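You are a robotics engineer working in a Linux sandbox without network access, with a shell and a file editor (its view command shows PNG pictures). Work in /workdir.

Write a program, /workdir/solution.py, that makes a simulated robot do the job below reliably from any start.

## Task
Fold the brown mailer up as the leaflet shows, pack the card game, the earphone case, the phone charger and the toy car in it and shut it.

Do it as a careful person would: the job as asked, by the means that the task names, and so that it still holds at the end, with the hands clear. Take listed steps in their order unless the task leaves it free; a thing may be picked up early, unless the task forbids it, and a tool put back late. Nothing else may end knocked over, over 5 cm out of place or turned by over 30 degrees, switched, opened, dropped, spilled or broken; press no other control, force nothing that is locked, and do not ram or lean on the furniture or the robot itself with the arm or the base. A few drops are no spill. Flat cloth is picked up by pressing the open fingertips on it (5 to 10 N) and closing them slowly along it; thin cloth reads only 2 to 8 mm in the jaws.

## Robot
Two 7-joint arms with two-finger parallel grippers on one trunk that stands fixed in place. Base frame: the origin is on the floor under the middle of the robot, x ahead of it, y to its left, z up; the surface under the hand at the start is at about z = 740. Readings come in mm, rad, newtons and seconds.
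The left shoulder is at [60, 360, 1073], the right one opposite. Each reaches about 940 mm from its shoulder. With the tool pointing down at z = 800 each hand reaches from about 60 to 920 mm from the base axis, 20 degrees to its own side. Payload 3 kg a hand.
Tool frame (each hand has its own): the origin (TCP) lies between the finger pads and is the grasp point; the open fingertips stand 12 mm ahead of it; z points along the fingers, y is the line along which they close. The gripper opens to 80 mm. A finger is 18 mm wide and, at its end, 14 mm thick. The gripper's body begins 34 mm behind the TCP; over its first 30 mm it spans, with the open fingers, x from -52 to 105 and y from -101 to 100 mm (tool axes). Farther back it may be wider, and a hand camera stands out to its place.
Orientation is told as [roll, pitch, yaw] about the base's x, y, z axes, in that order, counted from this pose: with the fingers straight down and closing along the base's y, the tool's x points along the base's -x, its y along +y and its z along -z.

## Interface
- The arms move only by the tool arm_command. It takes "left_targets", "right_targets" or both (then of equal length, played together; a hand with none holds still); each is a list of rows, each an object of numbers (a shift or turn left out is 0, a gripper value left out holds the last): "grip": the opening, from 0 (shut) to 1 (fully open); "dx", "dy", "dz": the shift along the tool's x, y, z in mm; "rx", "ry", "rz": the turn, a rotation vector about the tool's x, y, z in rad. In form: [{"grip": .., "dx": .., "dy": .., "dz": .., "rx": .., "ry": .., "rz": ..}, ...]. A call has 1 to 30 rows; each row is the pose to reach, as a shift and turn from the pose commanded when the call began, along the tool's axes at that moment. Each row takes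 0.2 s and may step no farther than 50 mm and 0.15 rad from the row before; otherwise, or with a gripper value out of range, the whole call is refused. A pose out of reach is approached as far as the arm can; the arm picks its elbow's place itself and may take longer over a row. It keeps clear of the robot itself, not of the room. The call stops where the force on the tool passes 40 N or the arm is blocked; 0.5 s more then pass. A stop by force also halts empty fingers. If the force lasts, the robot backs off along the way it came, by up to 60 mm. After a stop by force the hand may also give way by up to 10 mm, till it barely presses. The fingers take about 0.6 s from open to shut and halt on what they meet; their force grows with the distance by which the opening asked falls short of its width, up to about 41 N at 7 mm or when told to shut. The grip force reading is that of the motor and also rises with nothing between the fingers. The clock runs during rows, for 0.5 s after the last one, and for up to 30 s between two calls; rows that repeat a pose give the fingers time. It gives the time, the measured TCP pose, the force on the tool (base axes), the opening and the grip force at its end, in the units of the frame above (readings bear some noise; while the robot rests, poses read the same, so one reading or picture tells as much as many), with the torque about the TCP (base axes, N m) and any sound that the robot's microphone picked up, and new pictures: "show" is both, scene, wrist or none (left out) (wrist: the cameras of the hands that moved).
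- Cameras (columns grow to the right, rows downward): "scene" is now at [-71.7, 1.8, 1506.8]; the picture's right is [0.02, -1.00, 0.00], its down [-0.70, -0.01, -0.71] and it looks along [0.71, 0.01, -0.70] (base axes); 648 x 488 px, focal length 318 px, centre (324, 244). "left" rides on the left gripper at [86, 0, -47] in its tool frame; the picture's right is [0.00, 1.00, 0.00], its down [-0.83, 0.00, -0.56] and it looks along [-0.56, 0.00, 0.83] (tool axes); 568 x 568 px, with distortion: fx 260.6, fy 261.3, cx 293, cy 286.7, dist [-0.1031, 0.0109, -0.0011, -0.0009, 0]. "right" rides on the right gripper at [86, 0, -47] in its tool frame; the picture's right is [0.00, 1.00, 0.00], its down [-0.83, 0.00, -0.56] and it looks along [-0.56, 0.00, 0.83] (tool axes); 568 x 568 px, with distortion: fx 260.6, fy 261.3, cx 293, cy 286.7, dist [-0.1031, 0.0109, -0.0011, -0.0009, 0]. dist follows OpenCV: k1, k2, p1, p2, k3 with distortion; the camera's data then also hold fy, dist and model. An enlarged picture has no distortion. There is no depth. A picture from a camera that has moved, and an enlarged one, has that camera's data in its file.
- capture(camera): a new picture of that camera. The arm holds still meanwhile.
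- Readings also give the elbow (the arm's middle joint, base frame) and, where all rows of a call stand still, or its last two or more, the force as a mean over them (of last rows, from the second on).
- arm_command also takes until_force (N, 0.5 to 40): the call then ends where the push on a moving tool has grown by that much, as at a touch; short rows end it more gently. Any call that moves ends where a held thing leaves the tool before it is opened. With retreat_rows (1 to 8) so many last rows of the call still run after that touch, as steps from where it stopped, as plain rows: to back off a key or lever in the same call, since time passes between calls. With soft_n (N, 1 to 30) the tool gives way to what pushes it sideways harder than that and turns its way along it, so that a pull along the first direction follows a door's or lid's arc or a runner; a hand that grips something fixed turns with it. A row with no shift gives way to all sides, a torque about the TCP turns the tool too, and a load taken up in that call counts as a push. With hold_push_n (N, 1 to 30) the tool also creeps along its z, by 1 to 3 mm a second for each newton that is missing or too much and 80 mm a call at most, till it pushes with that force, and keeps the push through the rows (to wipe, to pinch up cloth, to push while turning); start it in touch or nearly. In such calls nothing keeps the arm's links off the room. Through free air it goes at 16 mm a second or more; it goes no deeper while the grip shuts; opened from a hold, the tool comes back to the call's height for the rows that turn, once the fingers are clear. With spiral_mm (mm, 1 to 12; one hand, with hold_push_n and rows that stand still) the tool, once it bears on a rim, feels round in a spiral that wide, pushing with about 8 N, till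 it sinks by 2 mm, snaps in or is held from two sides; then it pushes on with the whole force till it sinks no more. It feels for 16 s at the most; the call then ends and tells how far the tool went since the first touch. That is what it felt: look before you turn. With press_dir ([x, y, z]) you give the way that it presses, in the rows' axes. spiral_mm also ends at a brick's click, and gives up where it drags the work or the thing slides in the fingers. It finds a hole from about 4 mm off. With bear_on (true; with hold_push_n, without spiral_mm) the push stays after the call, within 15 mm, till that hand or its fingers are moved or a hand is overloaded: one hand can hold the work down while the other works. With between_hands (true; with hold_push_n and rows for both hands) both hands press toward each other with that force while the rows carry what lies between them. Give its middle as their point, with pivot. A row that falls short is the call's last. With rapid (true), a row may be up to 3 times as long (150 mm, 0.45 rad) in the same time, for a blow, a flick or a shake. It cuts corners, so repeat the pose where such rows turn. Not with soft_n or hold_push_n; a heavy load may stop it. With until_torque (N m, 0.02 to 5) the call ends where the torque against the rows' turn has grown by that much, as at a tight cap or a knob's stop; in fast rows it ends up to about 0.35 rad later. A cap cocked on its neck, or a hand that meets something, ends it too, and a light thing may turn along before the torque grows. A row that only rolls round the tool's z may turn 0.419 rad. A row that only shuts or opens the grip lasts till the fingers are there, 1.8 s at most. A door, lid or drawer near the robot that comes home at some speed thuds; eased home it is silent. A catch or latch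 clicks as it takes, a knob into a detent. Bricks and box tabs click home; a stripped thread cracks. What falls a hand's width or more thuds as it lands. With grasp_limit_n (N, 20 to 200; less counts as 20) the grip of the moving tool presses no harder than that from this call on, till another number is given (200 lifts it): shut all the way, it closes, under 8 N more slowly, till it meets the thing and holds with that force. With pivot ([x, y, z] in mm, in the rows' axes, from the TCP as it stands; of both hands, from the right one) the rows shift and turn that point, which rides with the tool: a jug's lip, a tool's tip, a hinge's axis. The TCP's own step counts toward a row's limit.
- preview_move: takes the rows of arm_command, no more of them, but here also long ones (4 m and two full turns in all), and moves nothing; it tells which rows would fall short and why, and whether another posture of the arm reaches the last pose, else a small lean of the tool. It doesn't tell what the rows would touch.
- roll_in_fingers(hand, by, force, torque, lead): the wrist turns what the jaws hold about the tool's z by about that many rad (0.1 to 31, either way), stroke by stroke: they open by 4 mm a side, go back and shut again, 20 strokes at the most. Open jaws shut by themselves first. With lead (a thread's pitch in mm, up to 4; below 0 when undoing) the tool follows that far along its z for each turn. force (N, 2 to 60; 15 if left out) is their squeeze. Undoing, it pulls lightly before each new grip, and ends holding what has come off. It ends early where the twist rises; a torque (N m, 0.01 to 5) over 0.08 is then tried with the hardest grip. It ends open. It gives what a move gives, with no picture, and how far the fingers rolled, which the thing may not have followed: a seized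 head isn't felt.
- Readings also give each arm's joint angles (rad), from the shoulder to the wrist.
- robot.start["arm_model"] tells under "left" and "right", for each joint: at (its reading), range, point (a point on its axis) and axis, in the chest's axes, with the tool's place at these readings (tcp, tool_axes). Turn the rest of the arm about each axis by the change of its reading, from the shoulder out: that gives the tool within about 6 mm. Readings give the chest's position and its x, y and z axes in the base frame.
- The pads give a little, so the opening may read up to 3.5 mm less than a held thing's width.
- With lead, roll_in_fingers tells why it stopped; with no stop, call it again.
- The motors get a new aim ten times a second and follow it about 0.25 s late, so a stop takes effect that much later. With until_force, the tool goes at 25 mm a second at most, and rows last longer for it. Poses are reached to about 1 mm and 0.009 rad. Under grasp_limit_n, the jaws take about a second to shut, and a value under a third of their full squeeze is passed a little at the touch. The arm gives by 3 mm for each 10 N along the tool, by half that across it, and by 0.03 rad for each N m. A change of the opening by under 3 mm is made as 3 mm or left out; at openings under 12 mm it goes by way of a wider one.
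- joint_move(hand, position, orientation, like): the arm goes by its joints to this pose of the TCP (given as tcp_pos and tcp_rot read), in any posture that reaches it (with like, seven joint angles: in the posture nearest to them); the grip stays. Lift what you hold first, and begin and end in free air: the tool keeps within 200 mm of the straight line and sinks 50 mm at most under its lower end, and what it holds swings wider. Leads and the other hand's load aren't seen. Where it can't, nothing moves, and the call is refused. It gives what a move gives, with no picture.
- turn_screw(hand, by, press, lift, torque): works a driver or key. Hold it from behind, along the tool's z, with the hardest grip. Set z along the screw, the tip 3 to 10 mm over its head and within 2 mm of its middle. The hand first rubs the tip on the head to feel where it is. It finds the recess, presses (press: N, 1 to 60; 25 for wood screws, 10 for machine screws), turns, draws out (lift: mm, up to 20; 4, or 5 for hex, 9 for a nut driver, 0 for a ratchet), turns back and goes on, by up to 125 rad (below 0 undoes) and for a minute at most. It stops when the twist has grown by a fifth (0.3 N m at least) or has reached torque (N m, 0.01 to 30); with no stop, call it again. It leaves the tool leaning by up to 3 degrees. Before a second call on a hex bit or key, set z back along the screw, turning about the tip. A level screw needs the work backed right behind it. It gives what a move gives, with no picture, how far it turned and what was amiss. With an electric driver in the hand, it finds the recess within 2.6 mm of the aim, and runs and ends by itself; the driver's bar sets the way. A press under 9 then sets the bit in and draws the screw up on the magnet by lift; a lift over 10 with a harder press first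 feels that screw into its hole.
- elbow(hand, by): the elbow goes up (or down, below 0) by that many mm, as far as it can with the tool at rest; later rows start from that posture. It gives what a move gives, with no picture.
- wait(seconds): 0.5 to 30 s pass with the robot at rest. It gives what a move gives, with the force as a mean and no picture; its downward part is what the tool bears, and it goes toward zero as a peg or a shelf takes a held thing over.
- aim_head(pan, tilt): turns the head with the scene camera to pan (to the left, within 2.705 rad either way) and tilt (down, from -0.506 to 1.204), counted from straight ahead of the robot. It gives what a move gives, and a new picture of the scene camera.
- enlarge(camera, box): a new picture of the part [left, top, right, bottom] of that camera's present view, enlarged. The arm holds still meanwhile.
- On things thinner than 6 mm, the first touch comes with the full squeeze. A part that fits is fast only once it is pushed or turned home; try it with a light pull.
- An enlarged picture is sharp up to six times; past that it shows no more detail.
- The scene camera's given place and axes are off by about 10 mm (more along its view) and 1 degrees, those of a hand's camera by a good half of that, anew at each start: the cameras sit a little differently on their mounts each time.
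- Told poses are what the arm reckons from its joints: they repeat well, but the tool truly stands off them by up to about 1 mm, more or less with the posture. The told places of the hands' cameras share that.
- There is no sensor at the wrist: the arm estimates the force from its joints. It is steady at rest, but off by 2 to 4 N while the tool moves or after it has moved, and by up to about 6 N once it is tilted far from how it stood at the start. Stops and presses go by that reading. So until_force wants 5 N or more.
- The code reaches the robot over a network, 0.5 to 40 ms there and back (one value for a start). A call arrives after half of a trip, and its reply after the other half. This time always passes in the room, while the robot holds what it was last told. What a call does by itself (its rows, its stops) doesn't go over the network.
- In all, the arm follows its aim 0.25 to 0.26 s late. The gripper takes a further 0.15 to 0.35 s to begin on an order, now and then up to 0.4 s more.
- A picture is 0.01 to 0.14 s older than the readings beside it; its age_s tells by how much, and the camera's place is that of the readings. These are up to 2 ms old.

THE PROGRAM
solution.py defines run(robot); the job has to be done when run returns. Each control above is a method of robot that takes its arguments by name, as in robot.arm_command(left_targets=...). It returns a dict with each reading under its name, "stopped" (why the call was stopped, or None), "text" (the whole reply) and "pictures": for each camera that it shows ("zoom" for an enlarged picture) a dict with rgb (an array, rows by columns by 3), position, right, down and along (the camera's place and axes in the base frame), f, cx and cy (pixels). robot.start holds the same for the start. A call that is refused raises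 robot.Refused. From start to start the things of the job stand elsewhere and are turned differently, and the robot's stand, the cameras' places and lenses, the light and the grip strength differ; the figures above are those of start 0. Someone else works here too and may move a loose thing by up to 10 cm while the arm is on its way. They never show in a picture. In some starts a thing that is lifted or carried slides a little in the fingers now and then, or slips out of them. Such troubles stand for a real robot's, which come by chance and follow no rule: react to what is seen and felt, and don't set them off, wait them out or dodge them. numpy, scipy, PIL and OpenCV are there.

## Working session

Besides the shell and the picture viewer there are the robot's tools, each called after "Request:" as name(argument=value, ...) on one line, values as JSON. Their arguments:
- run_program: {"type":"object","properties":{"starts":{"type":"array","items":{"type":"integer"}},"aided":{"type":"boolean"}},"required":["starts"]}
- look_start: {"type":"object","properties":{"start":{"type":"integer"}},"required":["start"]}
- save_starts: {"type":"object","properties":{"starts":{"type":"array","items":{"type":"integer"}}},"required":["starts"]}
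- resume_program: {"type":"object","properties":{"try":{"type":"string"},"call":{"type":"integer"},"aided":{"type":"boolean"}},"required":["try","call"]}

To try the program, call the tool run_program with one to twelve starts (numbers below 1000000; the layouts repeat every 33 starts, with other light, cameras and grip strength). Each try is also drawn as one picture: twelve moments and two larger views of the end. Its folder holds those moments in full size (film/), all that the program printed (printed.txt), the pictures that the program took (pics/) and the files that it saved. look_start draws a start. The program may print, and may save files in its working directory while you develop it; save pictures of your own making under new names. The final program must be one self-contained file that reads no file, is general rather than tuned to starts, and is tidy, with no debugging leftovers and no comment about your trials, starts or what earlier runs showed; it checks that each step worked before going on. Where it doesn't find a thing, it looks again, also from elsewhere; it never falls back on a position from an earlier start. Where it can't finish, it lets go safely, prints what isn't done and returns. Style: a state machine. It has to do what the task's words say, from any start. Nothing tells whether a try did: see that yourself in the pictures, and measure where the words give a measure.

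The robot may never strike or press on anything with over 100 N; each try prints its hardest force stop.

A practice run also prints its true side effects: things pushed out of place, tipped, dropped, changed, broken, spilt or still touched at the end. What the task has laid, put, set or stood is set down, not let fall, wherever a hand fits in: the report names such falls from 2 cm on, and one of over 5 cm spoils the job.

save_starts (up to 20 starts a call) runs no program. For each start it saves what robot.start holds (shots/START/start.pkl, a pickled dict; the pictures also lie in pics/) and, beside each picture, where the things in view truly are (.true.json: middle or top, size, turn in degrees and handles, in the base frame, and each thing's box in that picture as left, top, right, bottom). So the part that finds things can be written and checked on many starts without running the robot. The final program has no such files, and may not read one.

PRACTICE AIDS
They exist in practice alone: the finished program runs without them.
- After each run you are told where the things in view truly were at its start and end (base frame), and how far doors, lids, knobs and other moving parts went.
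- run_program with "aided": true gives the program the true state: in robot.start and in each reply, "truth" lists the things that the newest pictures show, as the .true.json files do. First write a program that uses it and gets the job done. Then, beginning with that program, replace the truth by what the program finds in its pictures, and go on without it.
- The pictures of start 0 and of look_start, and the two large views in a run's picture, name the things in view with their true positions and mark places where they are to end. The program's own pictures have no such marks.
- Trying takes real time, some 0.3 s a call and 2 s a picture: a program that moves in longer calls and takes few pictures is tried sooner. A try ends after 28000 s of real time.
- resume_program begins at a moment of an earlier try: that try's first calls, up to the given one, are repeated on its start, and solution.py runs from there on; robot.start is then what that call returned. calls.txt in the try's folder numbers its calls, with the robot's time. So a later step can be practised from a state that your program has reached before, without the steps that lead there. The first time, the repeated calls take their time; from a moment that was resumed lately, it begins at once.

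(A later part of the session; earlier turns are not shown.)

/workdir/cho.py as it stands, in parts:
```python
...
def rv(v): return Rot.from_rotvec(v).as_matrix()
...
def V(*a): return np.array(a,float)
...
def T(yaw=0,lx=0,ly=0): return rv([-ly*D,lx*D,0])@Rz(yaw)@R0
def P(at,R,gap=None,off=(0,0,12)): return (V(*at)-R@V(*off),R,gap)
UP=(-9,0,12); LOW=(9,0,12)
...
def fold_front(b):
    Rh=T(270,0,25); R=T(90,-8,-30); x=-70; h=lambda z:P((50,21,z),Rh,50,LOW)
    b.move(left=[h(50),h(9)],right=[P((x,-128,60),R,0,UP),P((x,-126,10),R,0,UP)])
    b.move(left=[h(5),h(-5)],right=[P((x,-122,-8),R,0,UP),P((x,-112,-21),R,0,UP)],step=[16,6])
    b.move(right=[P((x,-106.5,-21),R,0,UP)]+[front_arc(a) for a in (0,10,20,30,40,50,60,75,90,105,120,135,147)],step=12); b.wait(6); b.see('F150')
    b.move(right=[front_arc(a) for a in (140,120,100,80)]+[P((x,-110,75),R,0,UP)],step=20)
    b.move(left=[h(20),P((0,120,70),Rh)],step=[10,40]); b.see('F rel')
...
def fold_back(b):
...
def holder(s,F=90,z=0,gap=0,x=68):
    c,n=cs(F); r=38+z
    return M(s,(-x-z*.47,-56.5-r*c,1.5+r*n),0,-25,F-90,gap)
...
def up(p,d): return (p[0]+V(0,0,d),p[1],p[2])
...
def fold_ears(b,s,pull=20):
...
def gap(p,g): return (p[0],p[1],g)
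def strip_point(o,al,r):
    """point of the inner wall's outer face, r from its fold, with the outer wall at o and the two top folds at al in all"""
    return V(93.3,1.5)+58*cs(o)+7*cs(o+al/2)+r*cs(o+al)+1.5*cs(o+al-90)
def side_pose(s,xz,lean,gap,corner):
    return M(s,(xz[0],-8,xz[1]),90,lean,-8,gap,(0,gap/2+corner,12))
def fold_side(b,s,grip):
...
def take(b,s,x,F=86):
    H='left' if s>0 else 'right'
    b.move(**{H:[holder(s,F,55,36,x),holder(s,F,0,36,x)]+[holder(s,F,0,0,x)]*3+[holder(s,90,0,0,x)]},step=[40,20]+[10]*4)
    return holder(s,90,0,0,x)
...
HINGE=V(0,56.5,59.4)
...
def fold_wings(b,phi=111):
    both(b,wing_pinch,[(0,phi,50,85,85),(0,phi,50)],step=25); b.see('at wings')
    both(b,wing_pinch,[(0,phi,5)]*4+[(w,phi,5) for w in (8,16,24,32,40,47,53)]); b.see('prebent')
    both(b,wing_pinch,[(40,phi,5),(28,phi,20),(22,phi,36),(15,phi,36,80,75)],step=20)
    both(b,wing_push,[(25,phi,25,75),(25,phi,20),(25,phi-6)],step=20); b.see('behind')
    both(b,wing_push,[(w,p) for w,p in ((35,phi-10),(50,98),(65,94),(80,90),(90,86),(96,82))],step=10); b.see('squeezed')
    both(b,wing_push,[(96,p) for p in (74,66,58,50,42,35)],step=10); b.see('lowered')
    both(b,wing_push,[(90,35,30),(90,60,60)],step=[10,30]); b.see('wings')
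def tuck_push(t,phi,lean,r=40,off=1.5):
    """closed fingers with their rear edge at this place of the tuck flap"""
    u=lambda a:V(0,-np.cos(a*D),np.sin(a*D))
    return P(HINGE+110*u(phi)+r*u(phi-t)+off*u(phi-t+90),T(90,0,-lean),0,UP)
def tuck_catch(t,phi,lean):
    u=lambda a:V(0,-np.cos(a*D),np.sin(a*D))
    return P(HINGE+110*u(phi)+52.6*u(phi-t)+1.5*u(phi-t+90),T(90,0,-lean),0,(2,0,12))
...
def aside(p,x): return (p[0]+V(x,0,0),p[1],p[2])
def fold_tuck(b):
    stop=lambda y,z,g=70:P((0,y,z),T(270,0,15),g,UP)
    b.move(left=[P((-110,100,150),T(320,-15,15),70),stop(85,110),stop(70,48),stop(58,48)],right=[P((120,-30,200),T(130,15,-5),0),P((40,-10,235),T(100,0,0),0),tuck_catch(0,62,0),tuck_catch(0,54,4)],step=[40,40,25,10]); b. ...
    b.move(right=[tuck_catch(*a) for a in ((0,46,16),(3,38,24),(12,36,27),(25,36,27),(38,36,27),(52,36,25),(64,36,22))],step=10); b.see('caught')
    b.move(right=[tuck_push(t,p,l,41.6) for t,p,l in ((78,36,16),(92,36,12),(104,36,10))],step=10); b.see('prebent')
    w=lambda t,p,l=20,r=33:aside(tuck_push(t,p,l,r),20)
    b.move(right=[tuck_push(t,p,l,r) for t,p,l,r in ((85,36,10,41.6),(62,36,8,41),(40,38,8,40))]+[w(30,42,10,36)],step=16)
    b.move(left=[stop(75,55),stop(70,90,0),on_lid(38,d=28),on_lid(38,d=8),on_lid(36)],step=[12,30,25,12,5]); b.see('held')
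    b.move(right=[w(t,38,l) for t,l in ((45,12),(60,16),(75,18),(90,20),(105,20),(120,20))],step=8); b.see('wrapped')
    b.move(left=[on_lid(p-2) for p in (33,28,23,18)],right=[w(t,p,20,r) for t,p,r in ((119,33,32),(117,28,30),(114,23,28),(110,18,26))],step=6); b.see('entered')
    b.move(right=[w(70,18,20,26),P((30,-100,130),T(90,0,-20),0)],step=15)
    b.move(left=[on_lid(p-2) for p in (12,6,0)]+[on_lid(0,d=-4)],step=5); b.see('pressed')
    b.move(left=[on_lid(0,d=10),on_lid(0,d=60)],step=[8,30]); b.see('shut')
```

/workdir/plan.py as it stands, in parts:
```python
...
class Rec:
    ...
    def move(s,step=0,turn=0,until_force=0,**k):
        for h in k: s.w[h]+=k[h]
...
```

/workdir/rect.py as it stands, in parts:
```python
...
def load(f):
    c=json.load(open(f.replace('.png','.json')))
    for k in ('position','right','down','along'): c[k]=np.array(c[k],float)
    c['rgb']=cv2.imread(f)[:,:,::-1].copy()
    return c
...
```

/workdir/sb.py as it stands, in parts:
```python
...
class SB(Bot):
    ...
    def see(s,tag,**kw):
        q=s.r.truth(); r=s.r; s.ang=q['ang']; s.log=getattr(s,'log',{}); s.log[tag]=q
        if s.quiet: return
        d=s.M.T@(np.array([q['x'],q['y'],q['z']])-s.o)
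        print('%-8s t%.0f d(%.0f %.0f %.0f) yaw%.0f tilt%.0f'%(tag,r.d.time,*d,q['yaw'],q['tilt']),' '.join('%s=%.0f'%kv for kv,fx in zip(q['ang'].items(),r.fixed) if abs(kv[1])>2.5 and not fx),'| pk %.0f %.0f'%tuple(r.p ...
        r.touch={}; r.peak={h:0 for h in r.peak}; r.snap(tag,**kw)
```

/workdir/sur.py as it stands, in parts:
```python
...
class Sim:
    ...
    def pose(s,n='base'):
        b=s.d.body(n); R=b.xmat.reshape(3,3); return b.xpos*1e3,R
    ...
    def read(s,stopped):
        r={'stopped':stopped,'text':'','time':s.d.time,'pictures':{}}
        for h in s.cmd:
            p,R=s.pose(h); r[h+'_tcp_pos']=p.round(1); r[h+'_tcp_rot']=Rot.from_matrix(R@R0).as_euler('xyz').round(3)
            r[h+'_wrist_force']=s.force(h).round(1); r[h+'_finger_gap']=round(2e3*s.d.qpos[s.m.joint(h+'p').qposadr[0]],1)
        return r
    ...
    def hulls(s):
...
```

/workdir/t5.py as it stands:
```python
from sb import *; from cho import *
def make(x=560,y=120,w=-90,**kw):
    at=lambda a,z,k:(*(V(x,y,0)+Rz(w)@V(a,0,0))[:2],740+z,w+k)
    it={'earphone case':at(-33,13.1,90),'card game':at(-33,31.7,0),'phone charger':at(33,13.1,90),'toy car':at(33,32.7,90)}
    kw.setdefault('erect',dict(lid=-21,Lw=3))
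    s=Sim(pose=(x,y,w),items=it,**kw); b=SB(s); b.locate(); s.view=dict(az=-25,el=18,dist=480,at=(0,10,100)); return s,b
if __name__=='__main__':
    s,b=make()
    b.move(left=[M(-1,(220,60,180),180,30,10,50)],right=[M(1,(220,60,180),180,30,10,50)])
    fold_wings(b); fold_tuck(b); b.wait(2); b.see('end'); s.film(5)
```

View /workdir/pics/m.png

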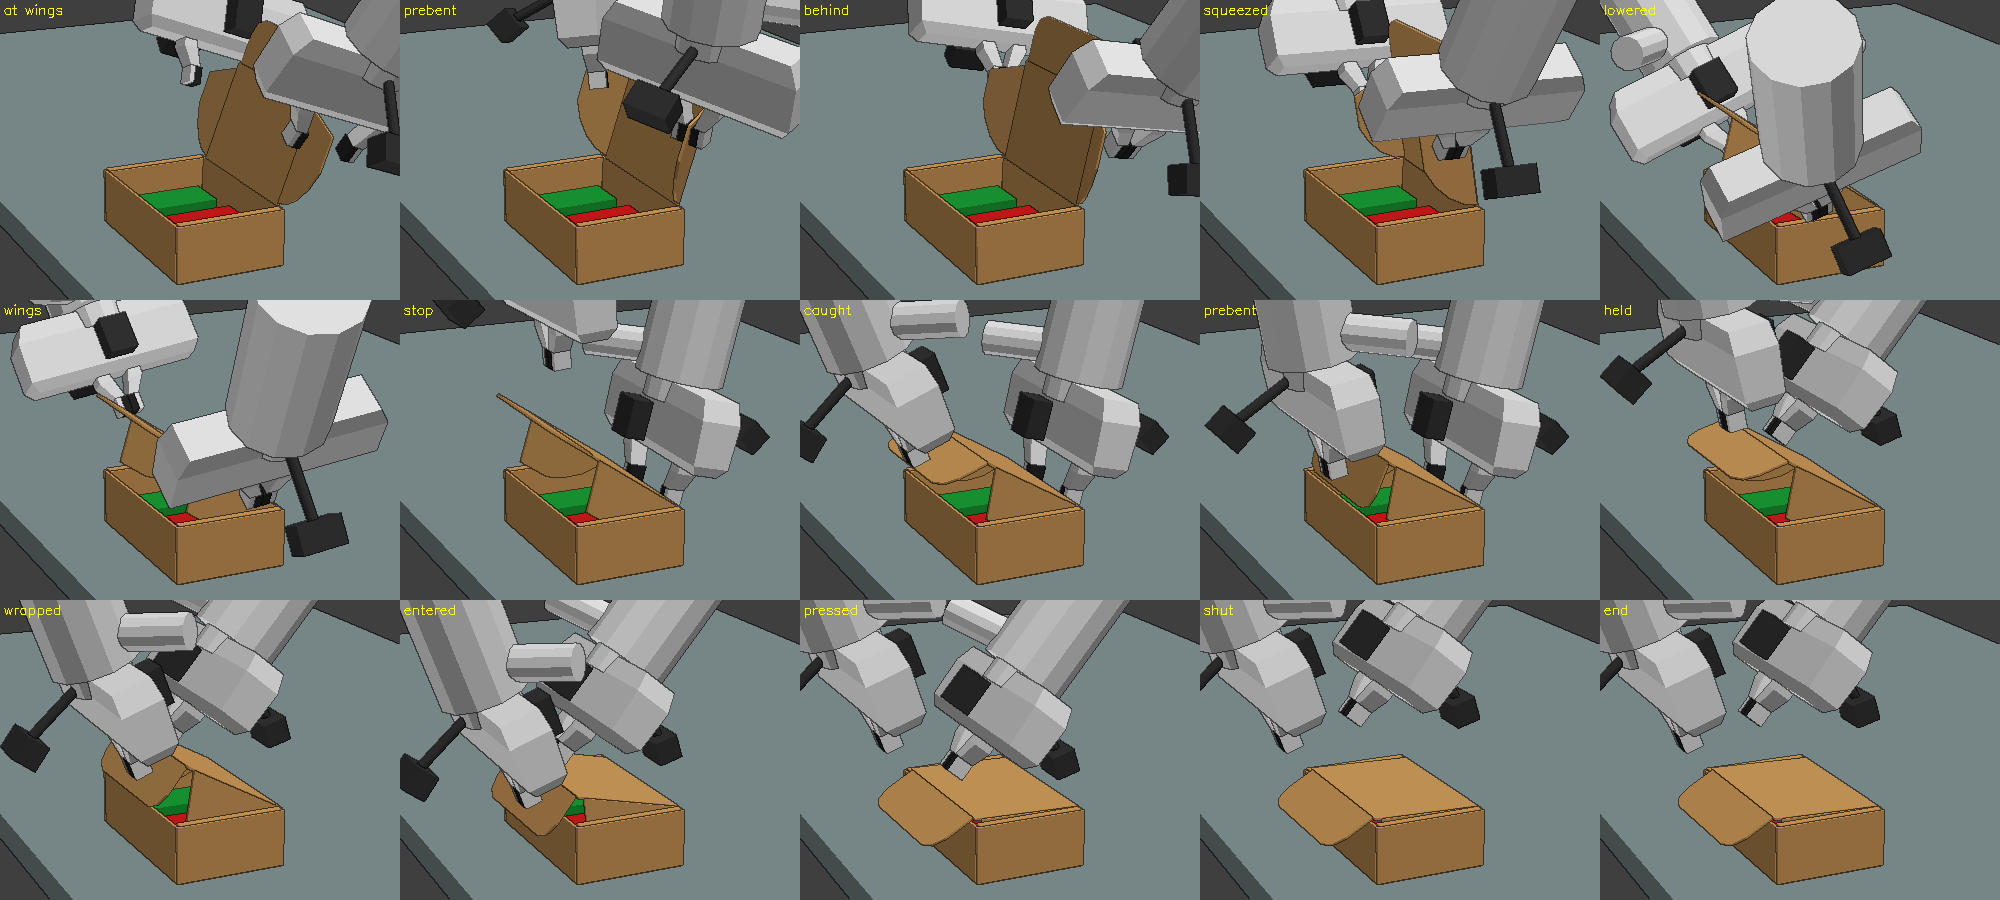

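```bash
cd /workdir && python - <<'EOF'
s=open('cho.py').read()
i=s.index("def fold_tuck(b):")
s=s[:i]+'''def backstop(y,z,g=70): return P((0,y,z),T(270,0,15),g,UP)
def bend_tuck(b,e=42):
    stop=backstop
    b.move(left=[P((-110,100,150),T(320,-15,15),70),stop(85,110),stop(70,48),stop(58,48)],right=[P((120,-30,210),T(130,15,-5),0),P((40,0,245),T(100,0,0),0),tuck_catch(0,68,0),tuck_catch(0,60,2)],step=[40,40,25,10]); b.see('stop')
    b.move(right=[tuck_catch(*a) for a in ((0,e+10,14),(3,e+2,22),(12,e,25),(25,e,25),(38,e,25),(52,e,23),(64,e,20))],step=10); b.see('caught')
    b.move(right=[tuck_push(t,e,l,41.6) for t,l in ((78,16),(92,12),(104,10),(116,10))],step=10); b.see('prebent')
def straddle(t,phi,r=29,l=77,grow=0):
    """open jaws over the lid's front corner: one fingertip on the tuck flap, one on the lid"""
    u=lambda a:V(0,-np.cos(a*D),np.sin(a*D))
    a=HINGE+110*u(phi)+r*u(phi-t)+1.5*u(phi-t+90); c=HINGE+l*u(phi)+1.5*u(phi+90); d=c-a
    return P((a+c)/2,T(180,0,-np.arctan2(d[2],d[1])/D),np.linalg.norm(d)+grow)
def fold_tuck(b,e=42):
    bend_tuck(b,e)
    b.move(right=[tuck_push(t,p,l,r) for t,p,l,r in ((90,e,10,41.6),(65,e,8,41),(40,e+1,5,40))],step=16)
    b.move(right=[P((0,-62,165),T(100,0,-5),30),P((0,-45,175),T(140),60),up(straddle(46,e+2,grow=6),30)]); b.see('off')
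    b.move(right=[straddle(t,p) for t,p in ((46,e+2),(52,e-2),(64,e-2),(78,e-2),(90,e-2),(100,e-2),(110,e-2),(120,e-3),(122,e-4),(122,e-4))],step=[15]+[4]*9); b.see('wrapped')
    b.move(right=[straddle(t,p) for t,p in ((122,33),(120,28),(118,22),(115,16))],step=5); b.see('entered')
    top=lambda phi,d=0:P(HINGE+V(0,-92*np.cos(phi*D),92*np.sin(phi*D)+1.5+d),T(180,0,0),0)
    here=b.here('right')
    b.move(right=[up(gap(here,50),4)]*2+[up(gap(here,50),45),top(34)],left=[backstop(75,60),P((-60,110,130),T(290,-10,15)),P((-150,130,150),T(320,-10,15))],step=20); b.see('let go')
    b.move(right=[top(p) for p in (24,16,8,0)]+[top(0,-4)],step=[8,8,8,6,3]); b.see('pressed')
    b.move(right=[top(0,10),top(0,80)],step=[8,30]); b.see('shut')
'''
s=s.replace("for p in (74,66,58,50,42,35)],step=10)","for p in (74,66,58,50,42)],step=10)").replace("[(90,35,30),(90,60,60)]","[(90,42,30),(90,65,60)]")
open('cho.py','w').write(s)
EOF
time python t5.py
```

```text
at wings t5 d(-0 -0 1) yaw-90 tilt0 lid=-21 Lw=3 | pk 0 0
prebent  t9 d(-0 0 2) yaw-90 tilt0 lid=-18 Lw=46 Rw=46 | pk 4 4
behind   t13 d(-0 -0 2) yaw-90 tilt0 lid=-14 Lw=20 Rw=20 | pk 3 3
squeezed t15 d(-0 -1 1) yaw-90 tilt0 lid=8 Lw=94 Rw=94 | pk 4 4
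lowered  t18 d(-0 -0 1) yaw-90 tilt0 lid=48 Lw=95 Rw=95 | pk 11 11 R.box>tuck:1 L.box>tuck:1
wings    t20 d(-0 -0 1) yaw-90 tilt0 lid=49 Lw=88 Rw=88 | pk 3 3 L.box>tuck:1 R.box>tuck:1
stop     t24 d(-0 -0 1) yaw-90 tilt0 lid=49 Lw=88 Rw=88 | pk 0 0
caught   t28 d(-0 1 1) yaw-90 tilt0 lid=54 tuck=51 Lw=88 Rw=88 | pk 3 9
prebent  t30 d(-0 1 2) yaw-90 tilt0 lid=53 tuck=113 Lw=88 Rw=88 | pk 4 6
   OFF right 6.6 0.279
off      t35 d(-0 0 1) yaw-90 tilt0 lid=51 tuck=56 Lw=88 Rw=88 | pk 17 17 L.wrist>R.palm:13 R.palm>L.wrist:13
   STOP
wrapped  t36 d(-0 -0 1) yaw-90 tilt0 lid=51 tuck=56 Lw=88 Rw=88 | pk 42 42 R.palm>L.wrist:28 L.wrist>R.palm:28
   OFF right 4.9 0.102
entered  t40 d(0 1 1) yaw-90 tilt0 lid=81 tuck=100 Lw=88 Rw=88 | pk 11 14 R.palm>L.wrist:8 L.wrist>R.palm:8
let go   t44 d(0 1 1) yaw-90 tilt0 lid=81 tuck=97 Lw=88 Rw=88 | pk 3 7
pressed  t47 d(0 1 1) yaw-90 tilt0 lid=92 tuck=88 Lw=88 Rw=88 | pk 0 5
shut     t48 d(0 1 1) yaw-90 tilt0 lid=92 tuck=88 Lw=88 Rw=88 | pk 0 4
end      t50 d(0 1 1) yaw-90 tilt0 lid=92 tuck=88 Lw=88 Rw=88 | pk 0 0
real	0m17.185s
user	0m17.075s
sys	0m0.128s
```

View /workdir/pics/m.png

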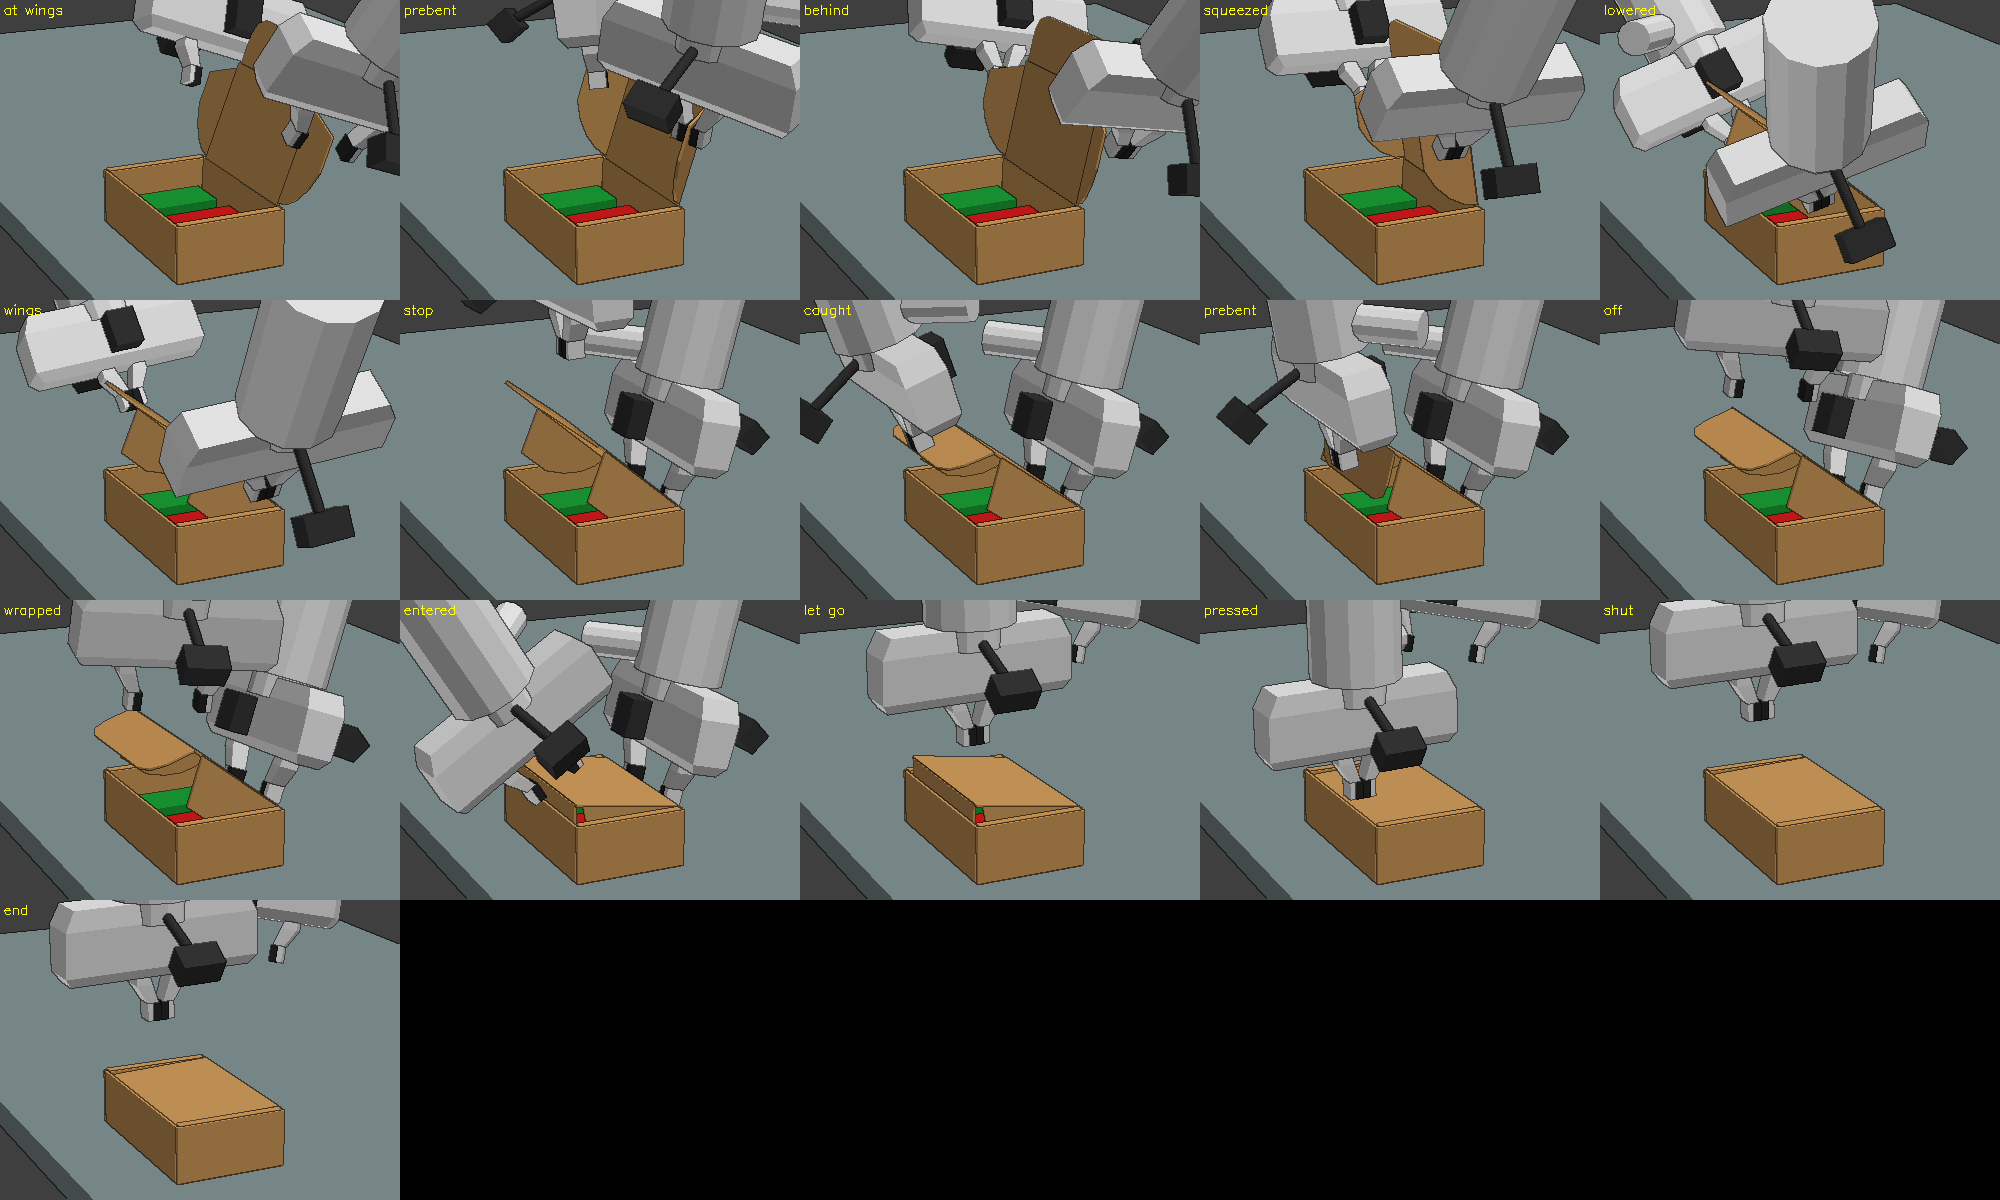

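```bash
cd /workdir && cat > clr.py <<'EOF'
"""hand-to-hand clearance of a choreography"""
from sur import *; from cho import *; import cho
S=Sim(pose=(5000,0,0)); m,d=S.m,S.d
G={h:[g for g in range(m.ngeom) if m.geom(g).name.startswith(h+'.')] for h in ('left','right')}
def dist(L,R):
    for h,(p,Q,g) in (('left',L),('right',R)):
        a=m.joint(h).qposadr[0]; d.qpos[a:a+3]=p/1e3; d.qpos[a+3:a+7]=np.roll(Rot.from_matrix(Q).as_quat(),1)
        for k in 'pm': d.qpos[m.joint(h+k).qposadr[0]]=(g or 0)/2e3
    mujoco.mj_kinematics(m,d)
    return min((1e3*mujoco.mj_geomDistance(m,d,a,b,.3,None),m.geom(a).name[5:]+'/'+m.geom(b).name[6:]) for a in G['left'] for b in G['right'])
class Clr:
    def __init__(s,**k): s.c=dict({'left':P((-400,0,200),T(0),0),'right':P((400,0,200),T(180),0)},**k); s.heard=[]; s.best=(999,'')
    def move(s,step=0,turn=0,until_force=0,**k):
        s.heard.append(1)
        for i in range(max(map(len,k.values()))):
            new=dict(s.c)
            for h in k:
                w=k[h][min(i,len(k[h])-1)]; new[h]=(w[0],w[1],s.c[h][2] if w[2] is None else w[2])
            for f in (.33,.66,1):
                mix=lambda h:(s.c[h][0]*(1-f)+new[h][0]*f,s.c[h][1]@rv(Rot.from_matrix(s.c[h][1].T@new[h][1]).as_rotvec()*f),new[h][2])
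                s.best=min(s.best,dist(mix('left'),mix('right'))+(i,))
            s.c=new
    def see(s,t,**k): print('%-9s %4.0f'%(t,s.best[0]),*s.best[1:]); s.best=(999,'')
    def wait(s,*a): pass
    locate=wait
    def here(s,h,g=None): return s.c[h][:2]+(g,)
if __name__=='__main__':
    b=Clr(); fold_front(b); fold_back(b)
    for s,x in ((-1,68),(1,58)):
        b=Clr(); g=take(b,s,x); fold_ears(b,s); fold_side(b,s,g)
    print(dist(holder(1,90,0,0,58),side_pose(1,strip_point(90,158,42),-10,30,0)))
    b=Clr(); fold_wings(b); fold_tuck(b)
EOF
python clr.py
```

```text
F150         0 fingm/palm 4
F rel        0 palm/palm 1
B in         0 fingp/palm 9
B135         0 box/palm 0
B145         0 box/fingp 2
B152         0 box/palm 0
B rel        0 palm/padm 2
front ear   36 pilot/pilot 8
back ear     0 palm/box 8
pinch        0 palm/fingm 0
pull         0 box/palm 3
ears        35 palm/box 0
under      102 palm/box 0
up           0 palm/palm 3
over         0 palm/palm 0
clamp        0 palm/palm 1
push         0 fingm/palm 3
done        33 palm/box 0
front ear    0 box/palm 9
back ear     0 box/palm 9
pinch        0 palm/box 0
pull         0 palm/fingp 1
ears         0 palm/padp 3
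under       93 box/palm 0
up         101 box/palm 4
over         0 palm/tipp 1
clamp        0 fingp/fingp 0
push         0 box/palm 4
done         0 fingp/palm 0
(4.688603625331574, 'box/palm')
at wings   178 box/box 1
prebent      0 fingp/palm 5
behind      61 palm/palm 0
squeezed   151 box/box 5
lowered    150 box/box 4
wings      173 box/box 0
stop         0 box/palm 1
caught       0 box/fingm 4
prebent      0 box/box 2
off        -42 wrist/palm 2
wrapped    -47 wrist/palm 0
entered     -1 wrist/palm 0
let go       0 box/fingm 0
pressed      0 palm/fingp 0
shut         0 palm/palm 1
```

```bash
cd /workdir && python - <<'EOF'
s=open('clr.py').read()
a=s.index("def dist"); b=s.index("class Clr")
s=s[:a]+'''from scipy.spatial import cKDTree,ConvexHull
def cloud():
    out=[]; nm=[]; p0,Q0=S.pose('left'); rng=np.random.default_rng(0)
    for g in G['left']:
        pts=S.hulls()[g][0]; pts=((pts@d.geom_xmat[g].reshape(3,3).T+d.geom_xpos[g])*1e3-p0)@Q0
        for t in pts[ConvexHull(pts).simplices]:
            n=int(max(np.linalg.norm(t-np.roll(t,1,0),axis=1))/5)+1
            q=np.array([(t[0]*i+t[1]*j+t[2]*(n-i-j))/n for i in range(n+1) for j in range(n+1-i)]); out.append(q); nm+=[m.geom(g).name[5:]]*len(q)
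    out=np.vstack(out); _,k=np.unique((out/5).round(),axis=0,return_index=True); return out[k],np.array(nm)[k]
CL,NM=cloud(); FG=np.array([n[:3] in ('pad','tip','fin') for n in NM])*np.sign(CL[:,1])
def dist(L,R):
    A,B=[(CL+np.outer(FG,[0,((g or 0)-80)/2,0]))@Q.T+p for p,Q,g in (L,R)]
    dd,k=cKDTree(A).query(B,distance_upper_bound=120); i=dd.argmin()
    return (dd[i],NM[k[i]]+'/'+NM[i]) if dd[i]<120 else (120,'')
'''+s[b:]
open('clr.py','w').write(s)
EOF
time python clr.py
```

```text
F150         3 pilot/pilot 13
F rel        5 pilot/pilot 0
B in       120  0
B135        37 box/box 4
B145         4 box/tipp 4
B152        19 box/tipp 0
B rel      120  0
front ear   33 pilot/pilot 8
back ear    25 palm/box 10
pinch       16 palm/pilot 0
pull        35 palm/box 3
ears        35 palm/box 0
under       98 palm/pilot 0
up         101 palm/pilot 4
over        48 palm/box 2
clamp       15 palm/box 3
push        34 palm/box 0
done        33 palm/box 0
front ear   29 box/palm 8
back ear    16 box/palm 10
pinch       19 box/palm 0
pull        26 box/palm 3
ears        26 box/palm 0
under       93 box/palm 0
up         101 box/palm 4
over        38 box/palm 2
clamp        5 box/palm 3
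push        24 box/palm 0
done        23 box/palm 0
(np.float64(5.7524328548200305), 'box/palm')
at wings   120  0
prebent     47 palm/palm 10
behind      61 palm/palm 0
squeezed   120  0
lowered    120  0
wings      120  0
stop        37 wrist/box 2
caught      54 pilot/palm 0
prebent     45 box/box 3
off          0 wrist/pilot 2
wrapped      0 palm/palm 2
entered      1 wrist/palm 0
let go      30 box/palm 0
pressed     78 box/pilot 0
shut        76 pilot/pilot 1
real	0m6.797s
user	0m6.952s
sys	0m0.039s
```

```bash
cd /workdir && python - <<'EOF'
s=open('cho.py').read()
s=s.replace("def backstop(y,z,g=70): return P((0,y,z),T(270,0,15),g,UP)","def backstop(y,z,g=70): return P((0,y,z),T(270,0,28),g,UP)")
s=s.replace("stop(85,110),stop(70,48),stop(58,48)","stop(90,110),stop(70,46),stop(58,46)")
a=s.index("def straddle"); b=s.index("    top=lambda")
s=s[:a]+'''def straddle(t,phi,r=29,l=77,grow=0):
    """open jaws over the lid's front corner: one fingertip on the tuck flap, one on the lid"""
    u=lambda a:V(0,-np.cos(a*D),np.sin(a*D))
    a=HINGE+110*u(phi)+r*u(phi-t)+1.5*u(phi-t+90); d=HINGE+l*u(phi)+1.5*u(phi+90)-a
    g=np.linalg.norm(d)+grow
    return P(a,T(180,0,-max(18,np.arctan2(d[2],d[1])/D)),g,(0,g/2,12))
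def fold_tuck(b,e=42):
    bend_tuck(b,e)
    b.move(right=[tuck_push(t,p,l,r) for t,p,l,r in ((90,e,10,41.6),(65,e,12,41),(40,e+1,15,40))],step=16)
    b.move(right=[P((0,-70,160),T(100,0,-25),30),P((0,-60,165),T(140,0,-28),55),up(straddle(50,e+2),20)]); b.see('off')
    b.move(right=[straddle(t,p) for t,p in ((50,e+2),(56,e-2),(66,e-2),(78,e-2),(90,e-2),(100,e-2),(110,e-2),(120,e-3),(122,e-4),(122,e-4))],step=[15]+[4]*9); b.see('wrapped')
    b.move(right=[straddle(t,p) for t,p in ((122,33),(120,28),(118,22),(115,17))],step=5); b.see('entered')
'''+s[b:]
open('cho.py','w').write(s)
EOF
cat > /tmp/c1.py <<'EOF'
from clr import *
b=Clr(); fold_wings(b); fold_tuck(b)
EOF
PYTHONPATH=. python /tmp/c1.py; python t5.py
```

```text
at wings t5 d(-0 -0 1) yaw-90 tilt0 lid=-21 Lw=3 | pk 0 0
prebent  t9 d(-0 0 2) yaw-90 tilt0 lid=-18 Lw=46 Rw=46 | pk 4 4
behind   t13 d(-0 -0 2) yaw-90 tilt0 lid=-14 Lw=20 Rw=20 | pk 3 3
squeezed t15 d(-0 -1 1) yaw-90 tilt0 lid=8 Lw=94 Rw=94 | pk 4 4
lowered  t18 d(-0 -0 1) yaw-90 tilt0 lid=48 Lw=95 Rw=95 | pk 11 11 R.box>tuck:1 L.box>tuck:1
wings    t20 d(-0 -0 1) yaw-90 tilt0 lid=49 Lw=88 Rw=88 | pk 3 3 L.box>tuck:1 R.box>tuck:1
stop     t24 d(-0 -0 1) yaw-90 tilt0 lid=49 Lw=88 Rw=88 | pk 0 0
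caught   t28 d(-0 1 1) yaw-90 tilt0 lid=54 tuck=51 Lw=88 Rw=88 | pk 3 9
prebent  t30 d(-0 1 2) yaw-90 tilt0 lid=54 tuck=113 Lw=88 Rw=88 | pk 4 7
off      t35 d(-0 1 1) yaw-90 tilt0 lid=52 tuck=56 Lw=88 Rw=88 | pk 3 5
wrapped  t39 d(-0 1 1) yaw-90 tilt0 lid=54 tuck=115 Lw=88 Rw=88 | pk 4 9
entered  t41 d(-0 1 1) yaw-90 tilt0 lid=70 tuck=112 Lw=88 Rw=88 | pk 4 8
let go   t45 d(-0 1 1) yaw-90 tilt0 lid=70 tuck=103 Lw=88 Rw=88 | pk 4 16
pressed  t48 d(-0 1 1) yaw-90 tilt0 lid=91 tuck=89 Lw=88 Rw=88 | pk 0 5
shut     t50 d(-0 1 1) yaw-90 tilt0 lid=91 tuck=89 Lw=88 Rw=88 | pk 0 4
end      t52 d(-0 1 1) yaw-90 tilt0 lid=91 tuck=89 Lw=88 Rw=88 | pk 0 0Traceback (most recent call last):
  File "/tmp/c1.py", line 1, in <module>
    from clr import *
  File "/workdir/clr.py", line 2, in <module>
    from sur import *; from cho import *; import cho
    ^^^^^^^^^^^^^^^^^
  File "/workdir/sur.py", line 2, in <module>
    import numpy as np, mujoco, cv2, pickle
ModuleNotFoundError: No module named 'cv2'
```

View /workdir/pics/m.png

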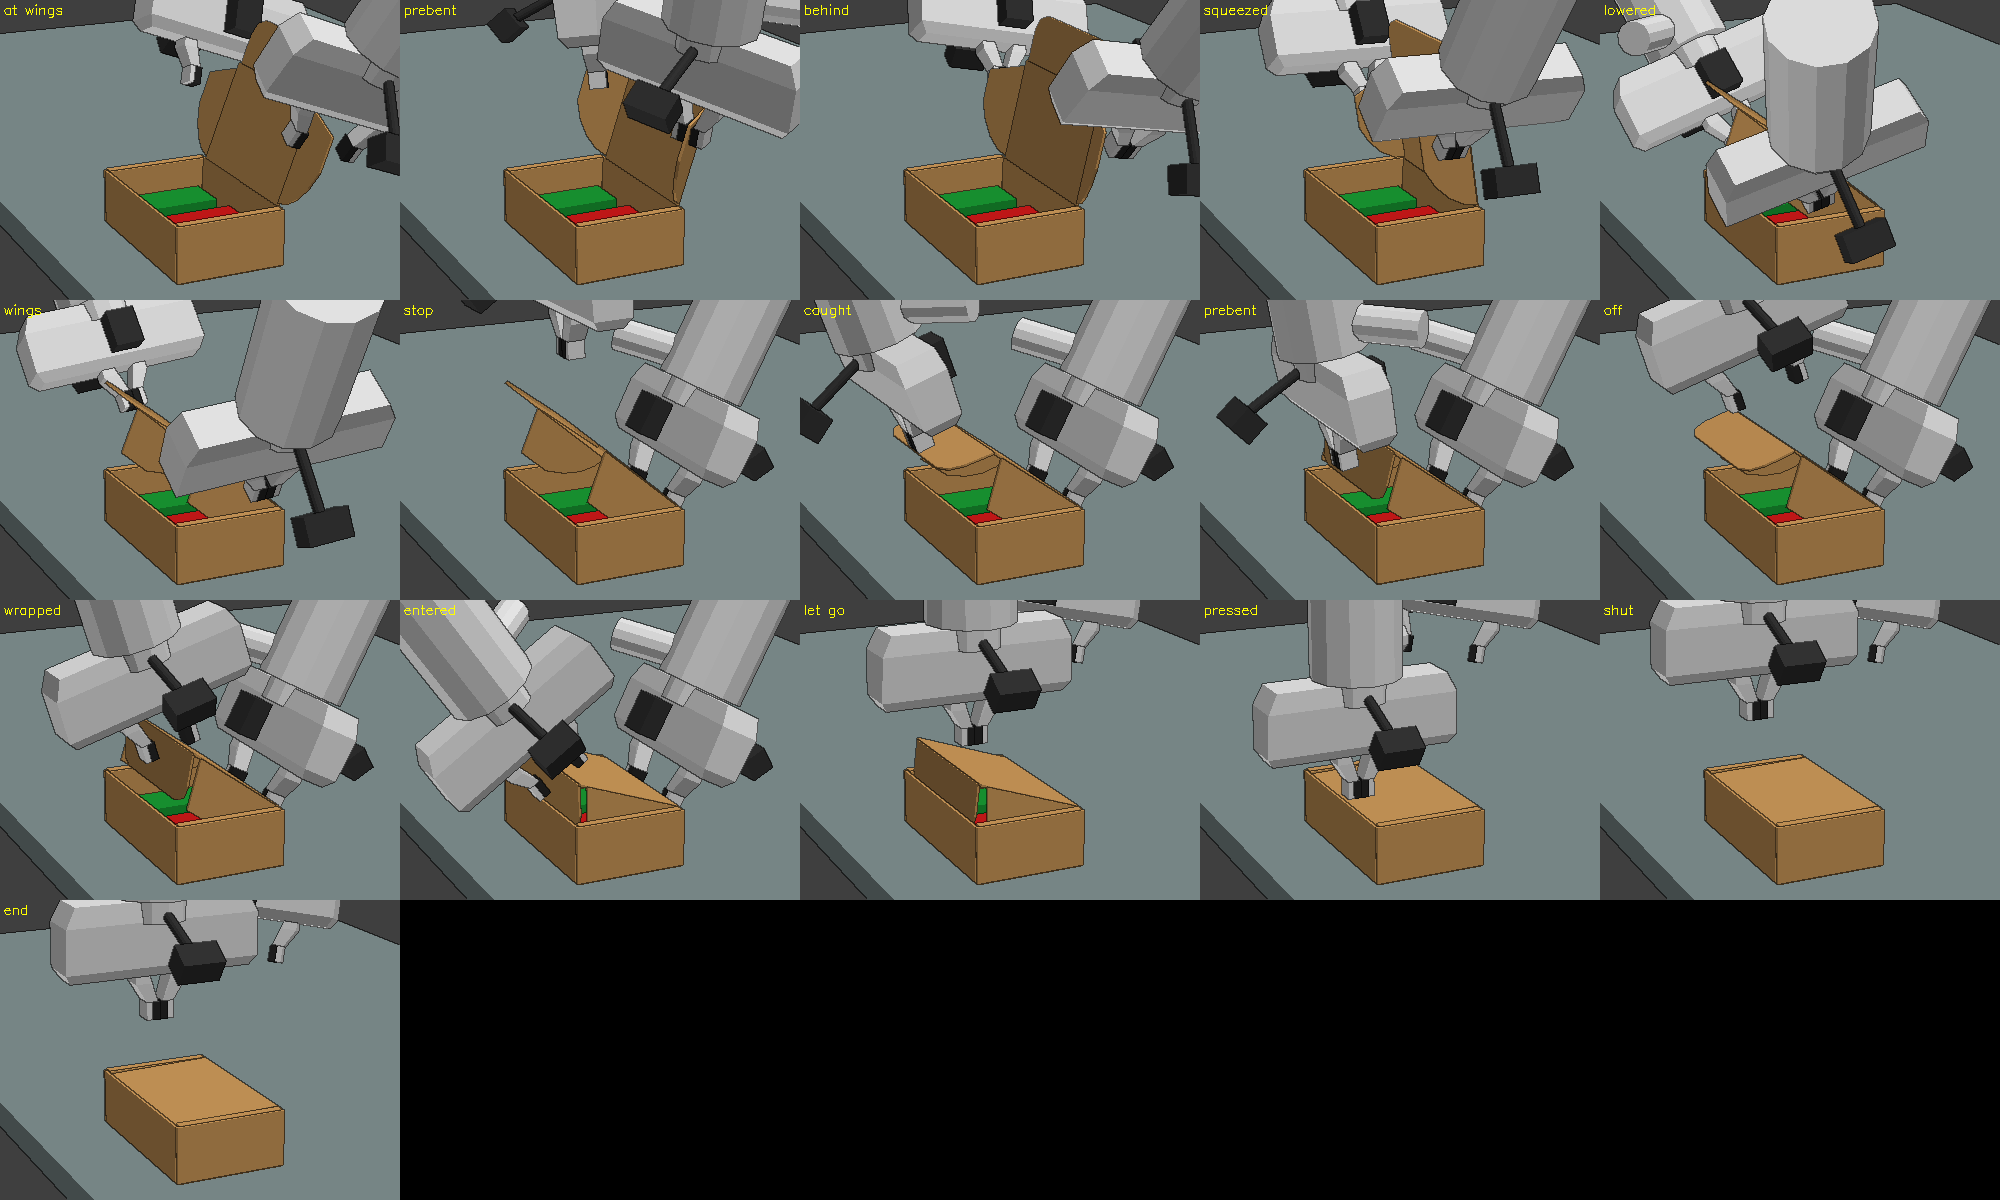

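```bash
cd /workdir && python - <<'EOF'
s=open('cho.py').read()
a=s.index("def straddle"); b=s.index("def fold_tuck")
s=s[:a]+'''def straddle(t,phi,r=29,lean=24):
    """open jaws over the lid's front corner: one fingertip on the tuck flap, one on the lid"""
    u=lambda a:V(0,-np.cos(a*D),np.sin(a*D))
    a=HINGE+110*u(phi)+r*u(phi-t)+1.5*u(phi-t+90)
    g=(1.5-(a-HINGE)@u(phi+90))/(u(180-lean)@u(phi+90))
    return P(a,T(180,0,-lean),max(g,38),(0,max(g,38)/2,12))
'''+s[b:]
s=s.replace("((122,33),(120,28),(118,22),(115,17))","((122,33),(120,28),(118,24),(116,20))")
open('cho.py','w').write(s)
import json,cv2,numpy as np
ims=[]
for k in range(20):
    th=json.load(open(f'shots/{k}/pics/000_right.true.json'))['things']
    t=[t for t in th if 'tray' in t['name']]
    if not t: continue
    if k==0: print(json.dumps([t for t in th if 'mailer' not in t['name']]))
    b=t[0]['box']; print(k,b)
    if min(b)<5 or max(b)>560: continue
    im=cv2.imread(f'shots/{k}/pics/000_right.png')[int(b[1]):int(b[3]),int(b[0]):int(b[2])]
    ims.append(cv2.resize(im,(480,400),interpolation=cv2.INTER_CUBIC))
ims=ims[:12]; ims+=[ims[0]*0]*(-len(ims)%4)
cv2.imwrite('pics/m.png',np.vstack([np.hstack(ims[i:i+4]) for i in range(0,len(ims),4)]))
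EOF
cp /tmp/c1.py c1.py; python c1.py
```

```text
[{"name": "card game", "centre": [751.0, -189.0, 753.0], "size": [45.0, 68.0, 17.0], "yaw": -34.0, "tilt": 0, "foot_top_z": [745.0, 762.0], "box": [276, 253, 335, 306]}, {"name": "earphone case", "centre": [680.0, -152.0, 755.0], "size": [58.0, 44.0, 20.0], "yaw": 57.0, "tilt": 0, "foot_top_z": [745.0, 765.0], "box": [310, 206, 366, 256]}, {"name": "phone charger", "centre": [630.0, -234.0, 755.0], "size": [64.0, 36.0, 20.0], "yaw": 51.0, "tilt": 0, "foot_top_z": [745.0, 765.0], "box": [236, 158, 296, 214]}, {"name": "toy car", "centre": [701.0, -278.0, 754.0], "size": [70.0, 30.0, 19.0], "yaw": 67.0, "tilt": 0, "foot_top_z": [745.0, 764.0], "box": [207, 227, 266, 266]}, {"name": "lost property tray", "centre": [691.0, -215.0, 748.0], "size": [180.0, 225.0, 16.0], "yaw": -29.0, "tilt": 0, "foot_top_z": [740.0, 756.0], "box": [179, 121, 401, 320]}]
0 [179, 121, 401, 320]
1 [293, 151, 455, 330]
4 [276, 226, 431, 360]
5 [345, 95, 557, 299]
7 [335, 212, 494, 351]
8 [245, 173, 460, 364]
9 [291, 288, 434, 397]
10 [304, 152, 511, 331]
13 [228, 49, 452, 286]
14 [224, 48, 470, 295]
15 [265, 169, 456, 307]
16 [222, 226, 395, 356]
19 [228, 228, 395, 348]
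at wings   120  0
prebent     47 palm/palm 10
behind      61 palm/palm 0
squeezed   120  0
lowered    120  0
wings      120  0
stop        74 pilot/box 3
caught      78 pilot/box 0
prebent     64 box/box 3
off         63 pilot/palm 2
wrapped     30 pilot/palm 8
entered     24 box/palm 3
let go      27 box/palm 0
pressed     78 box/pilot 0
shut        76 pilot/pilot 1
```

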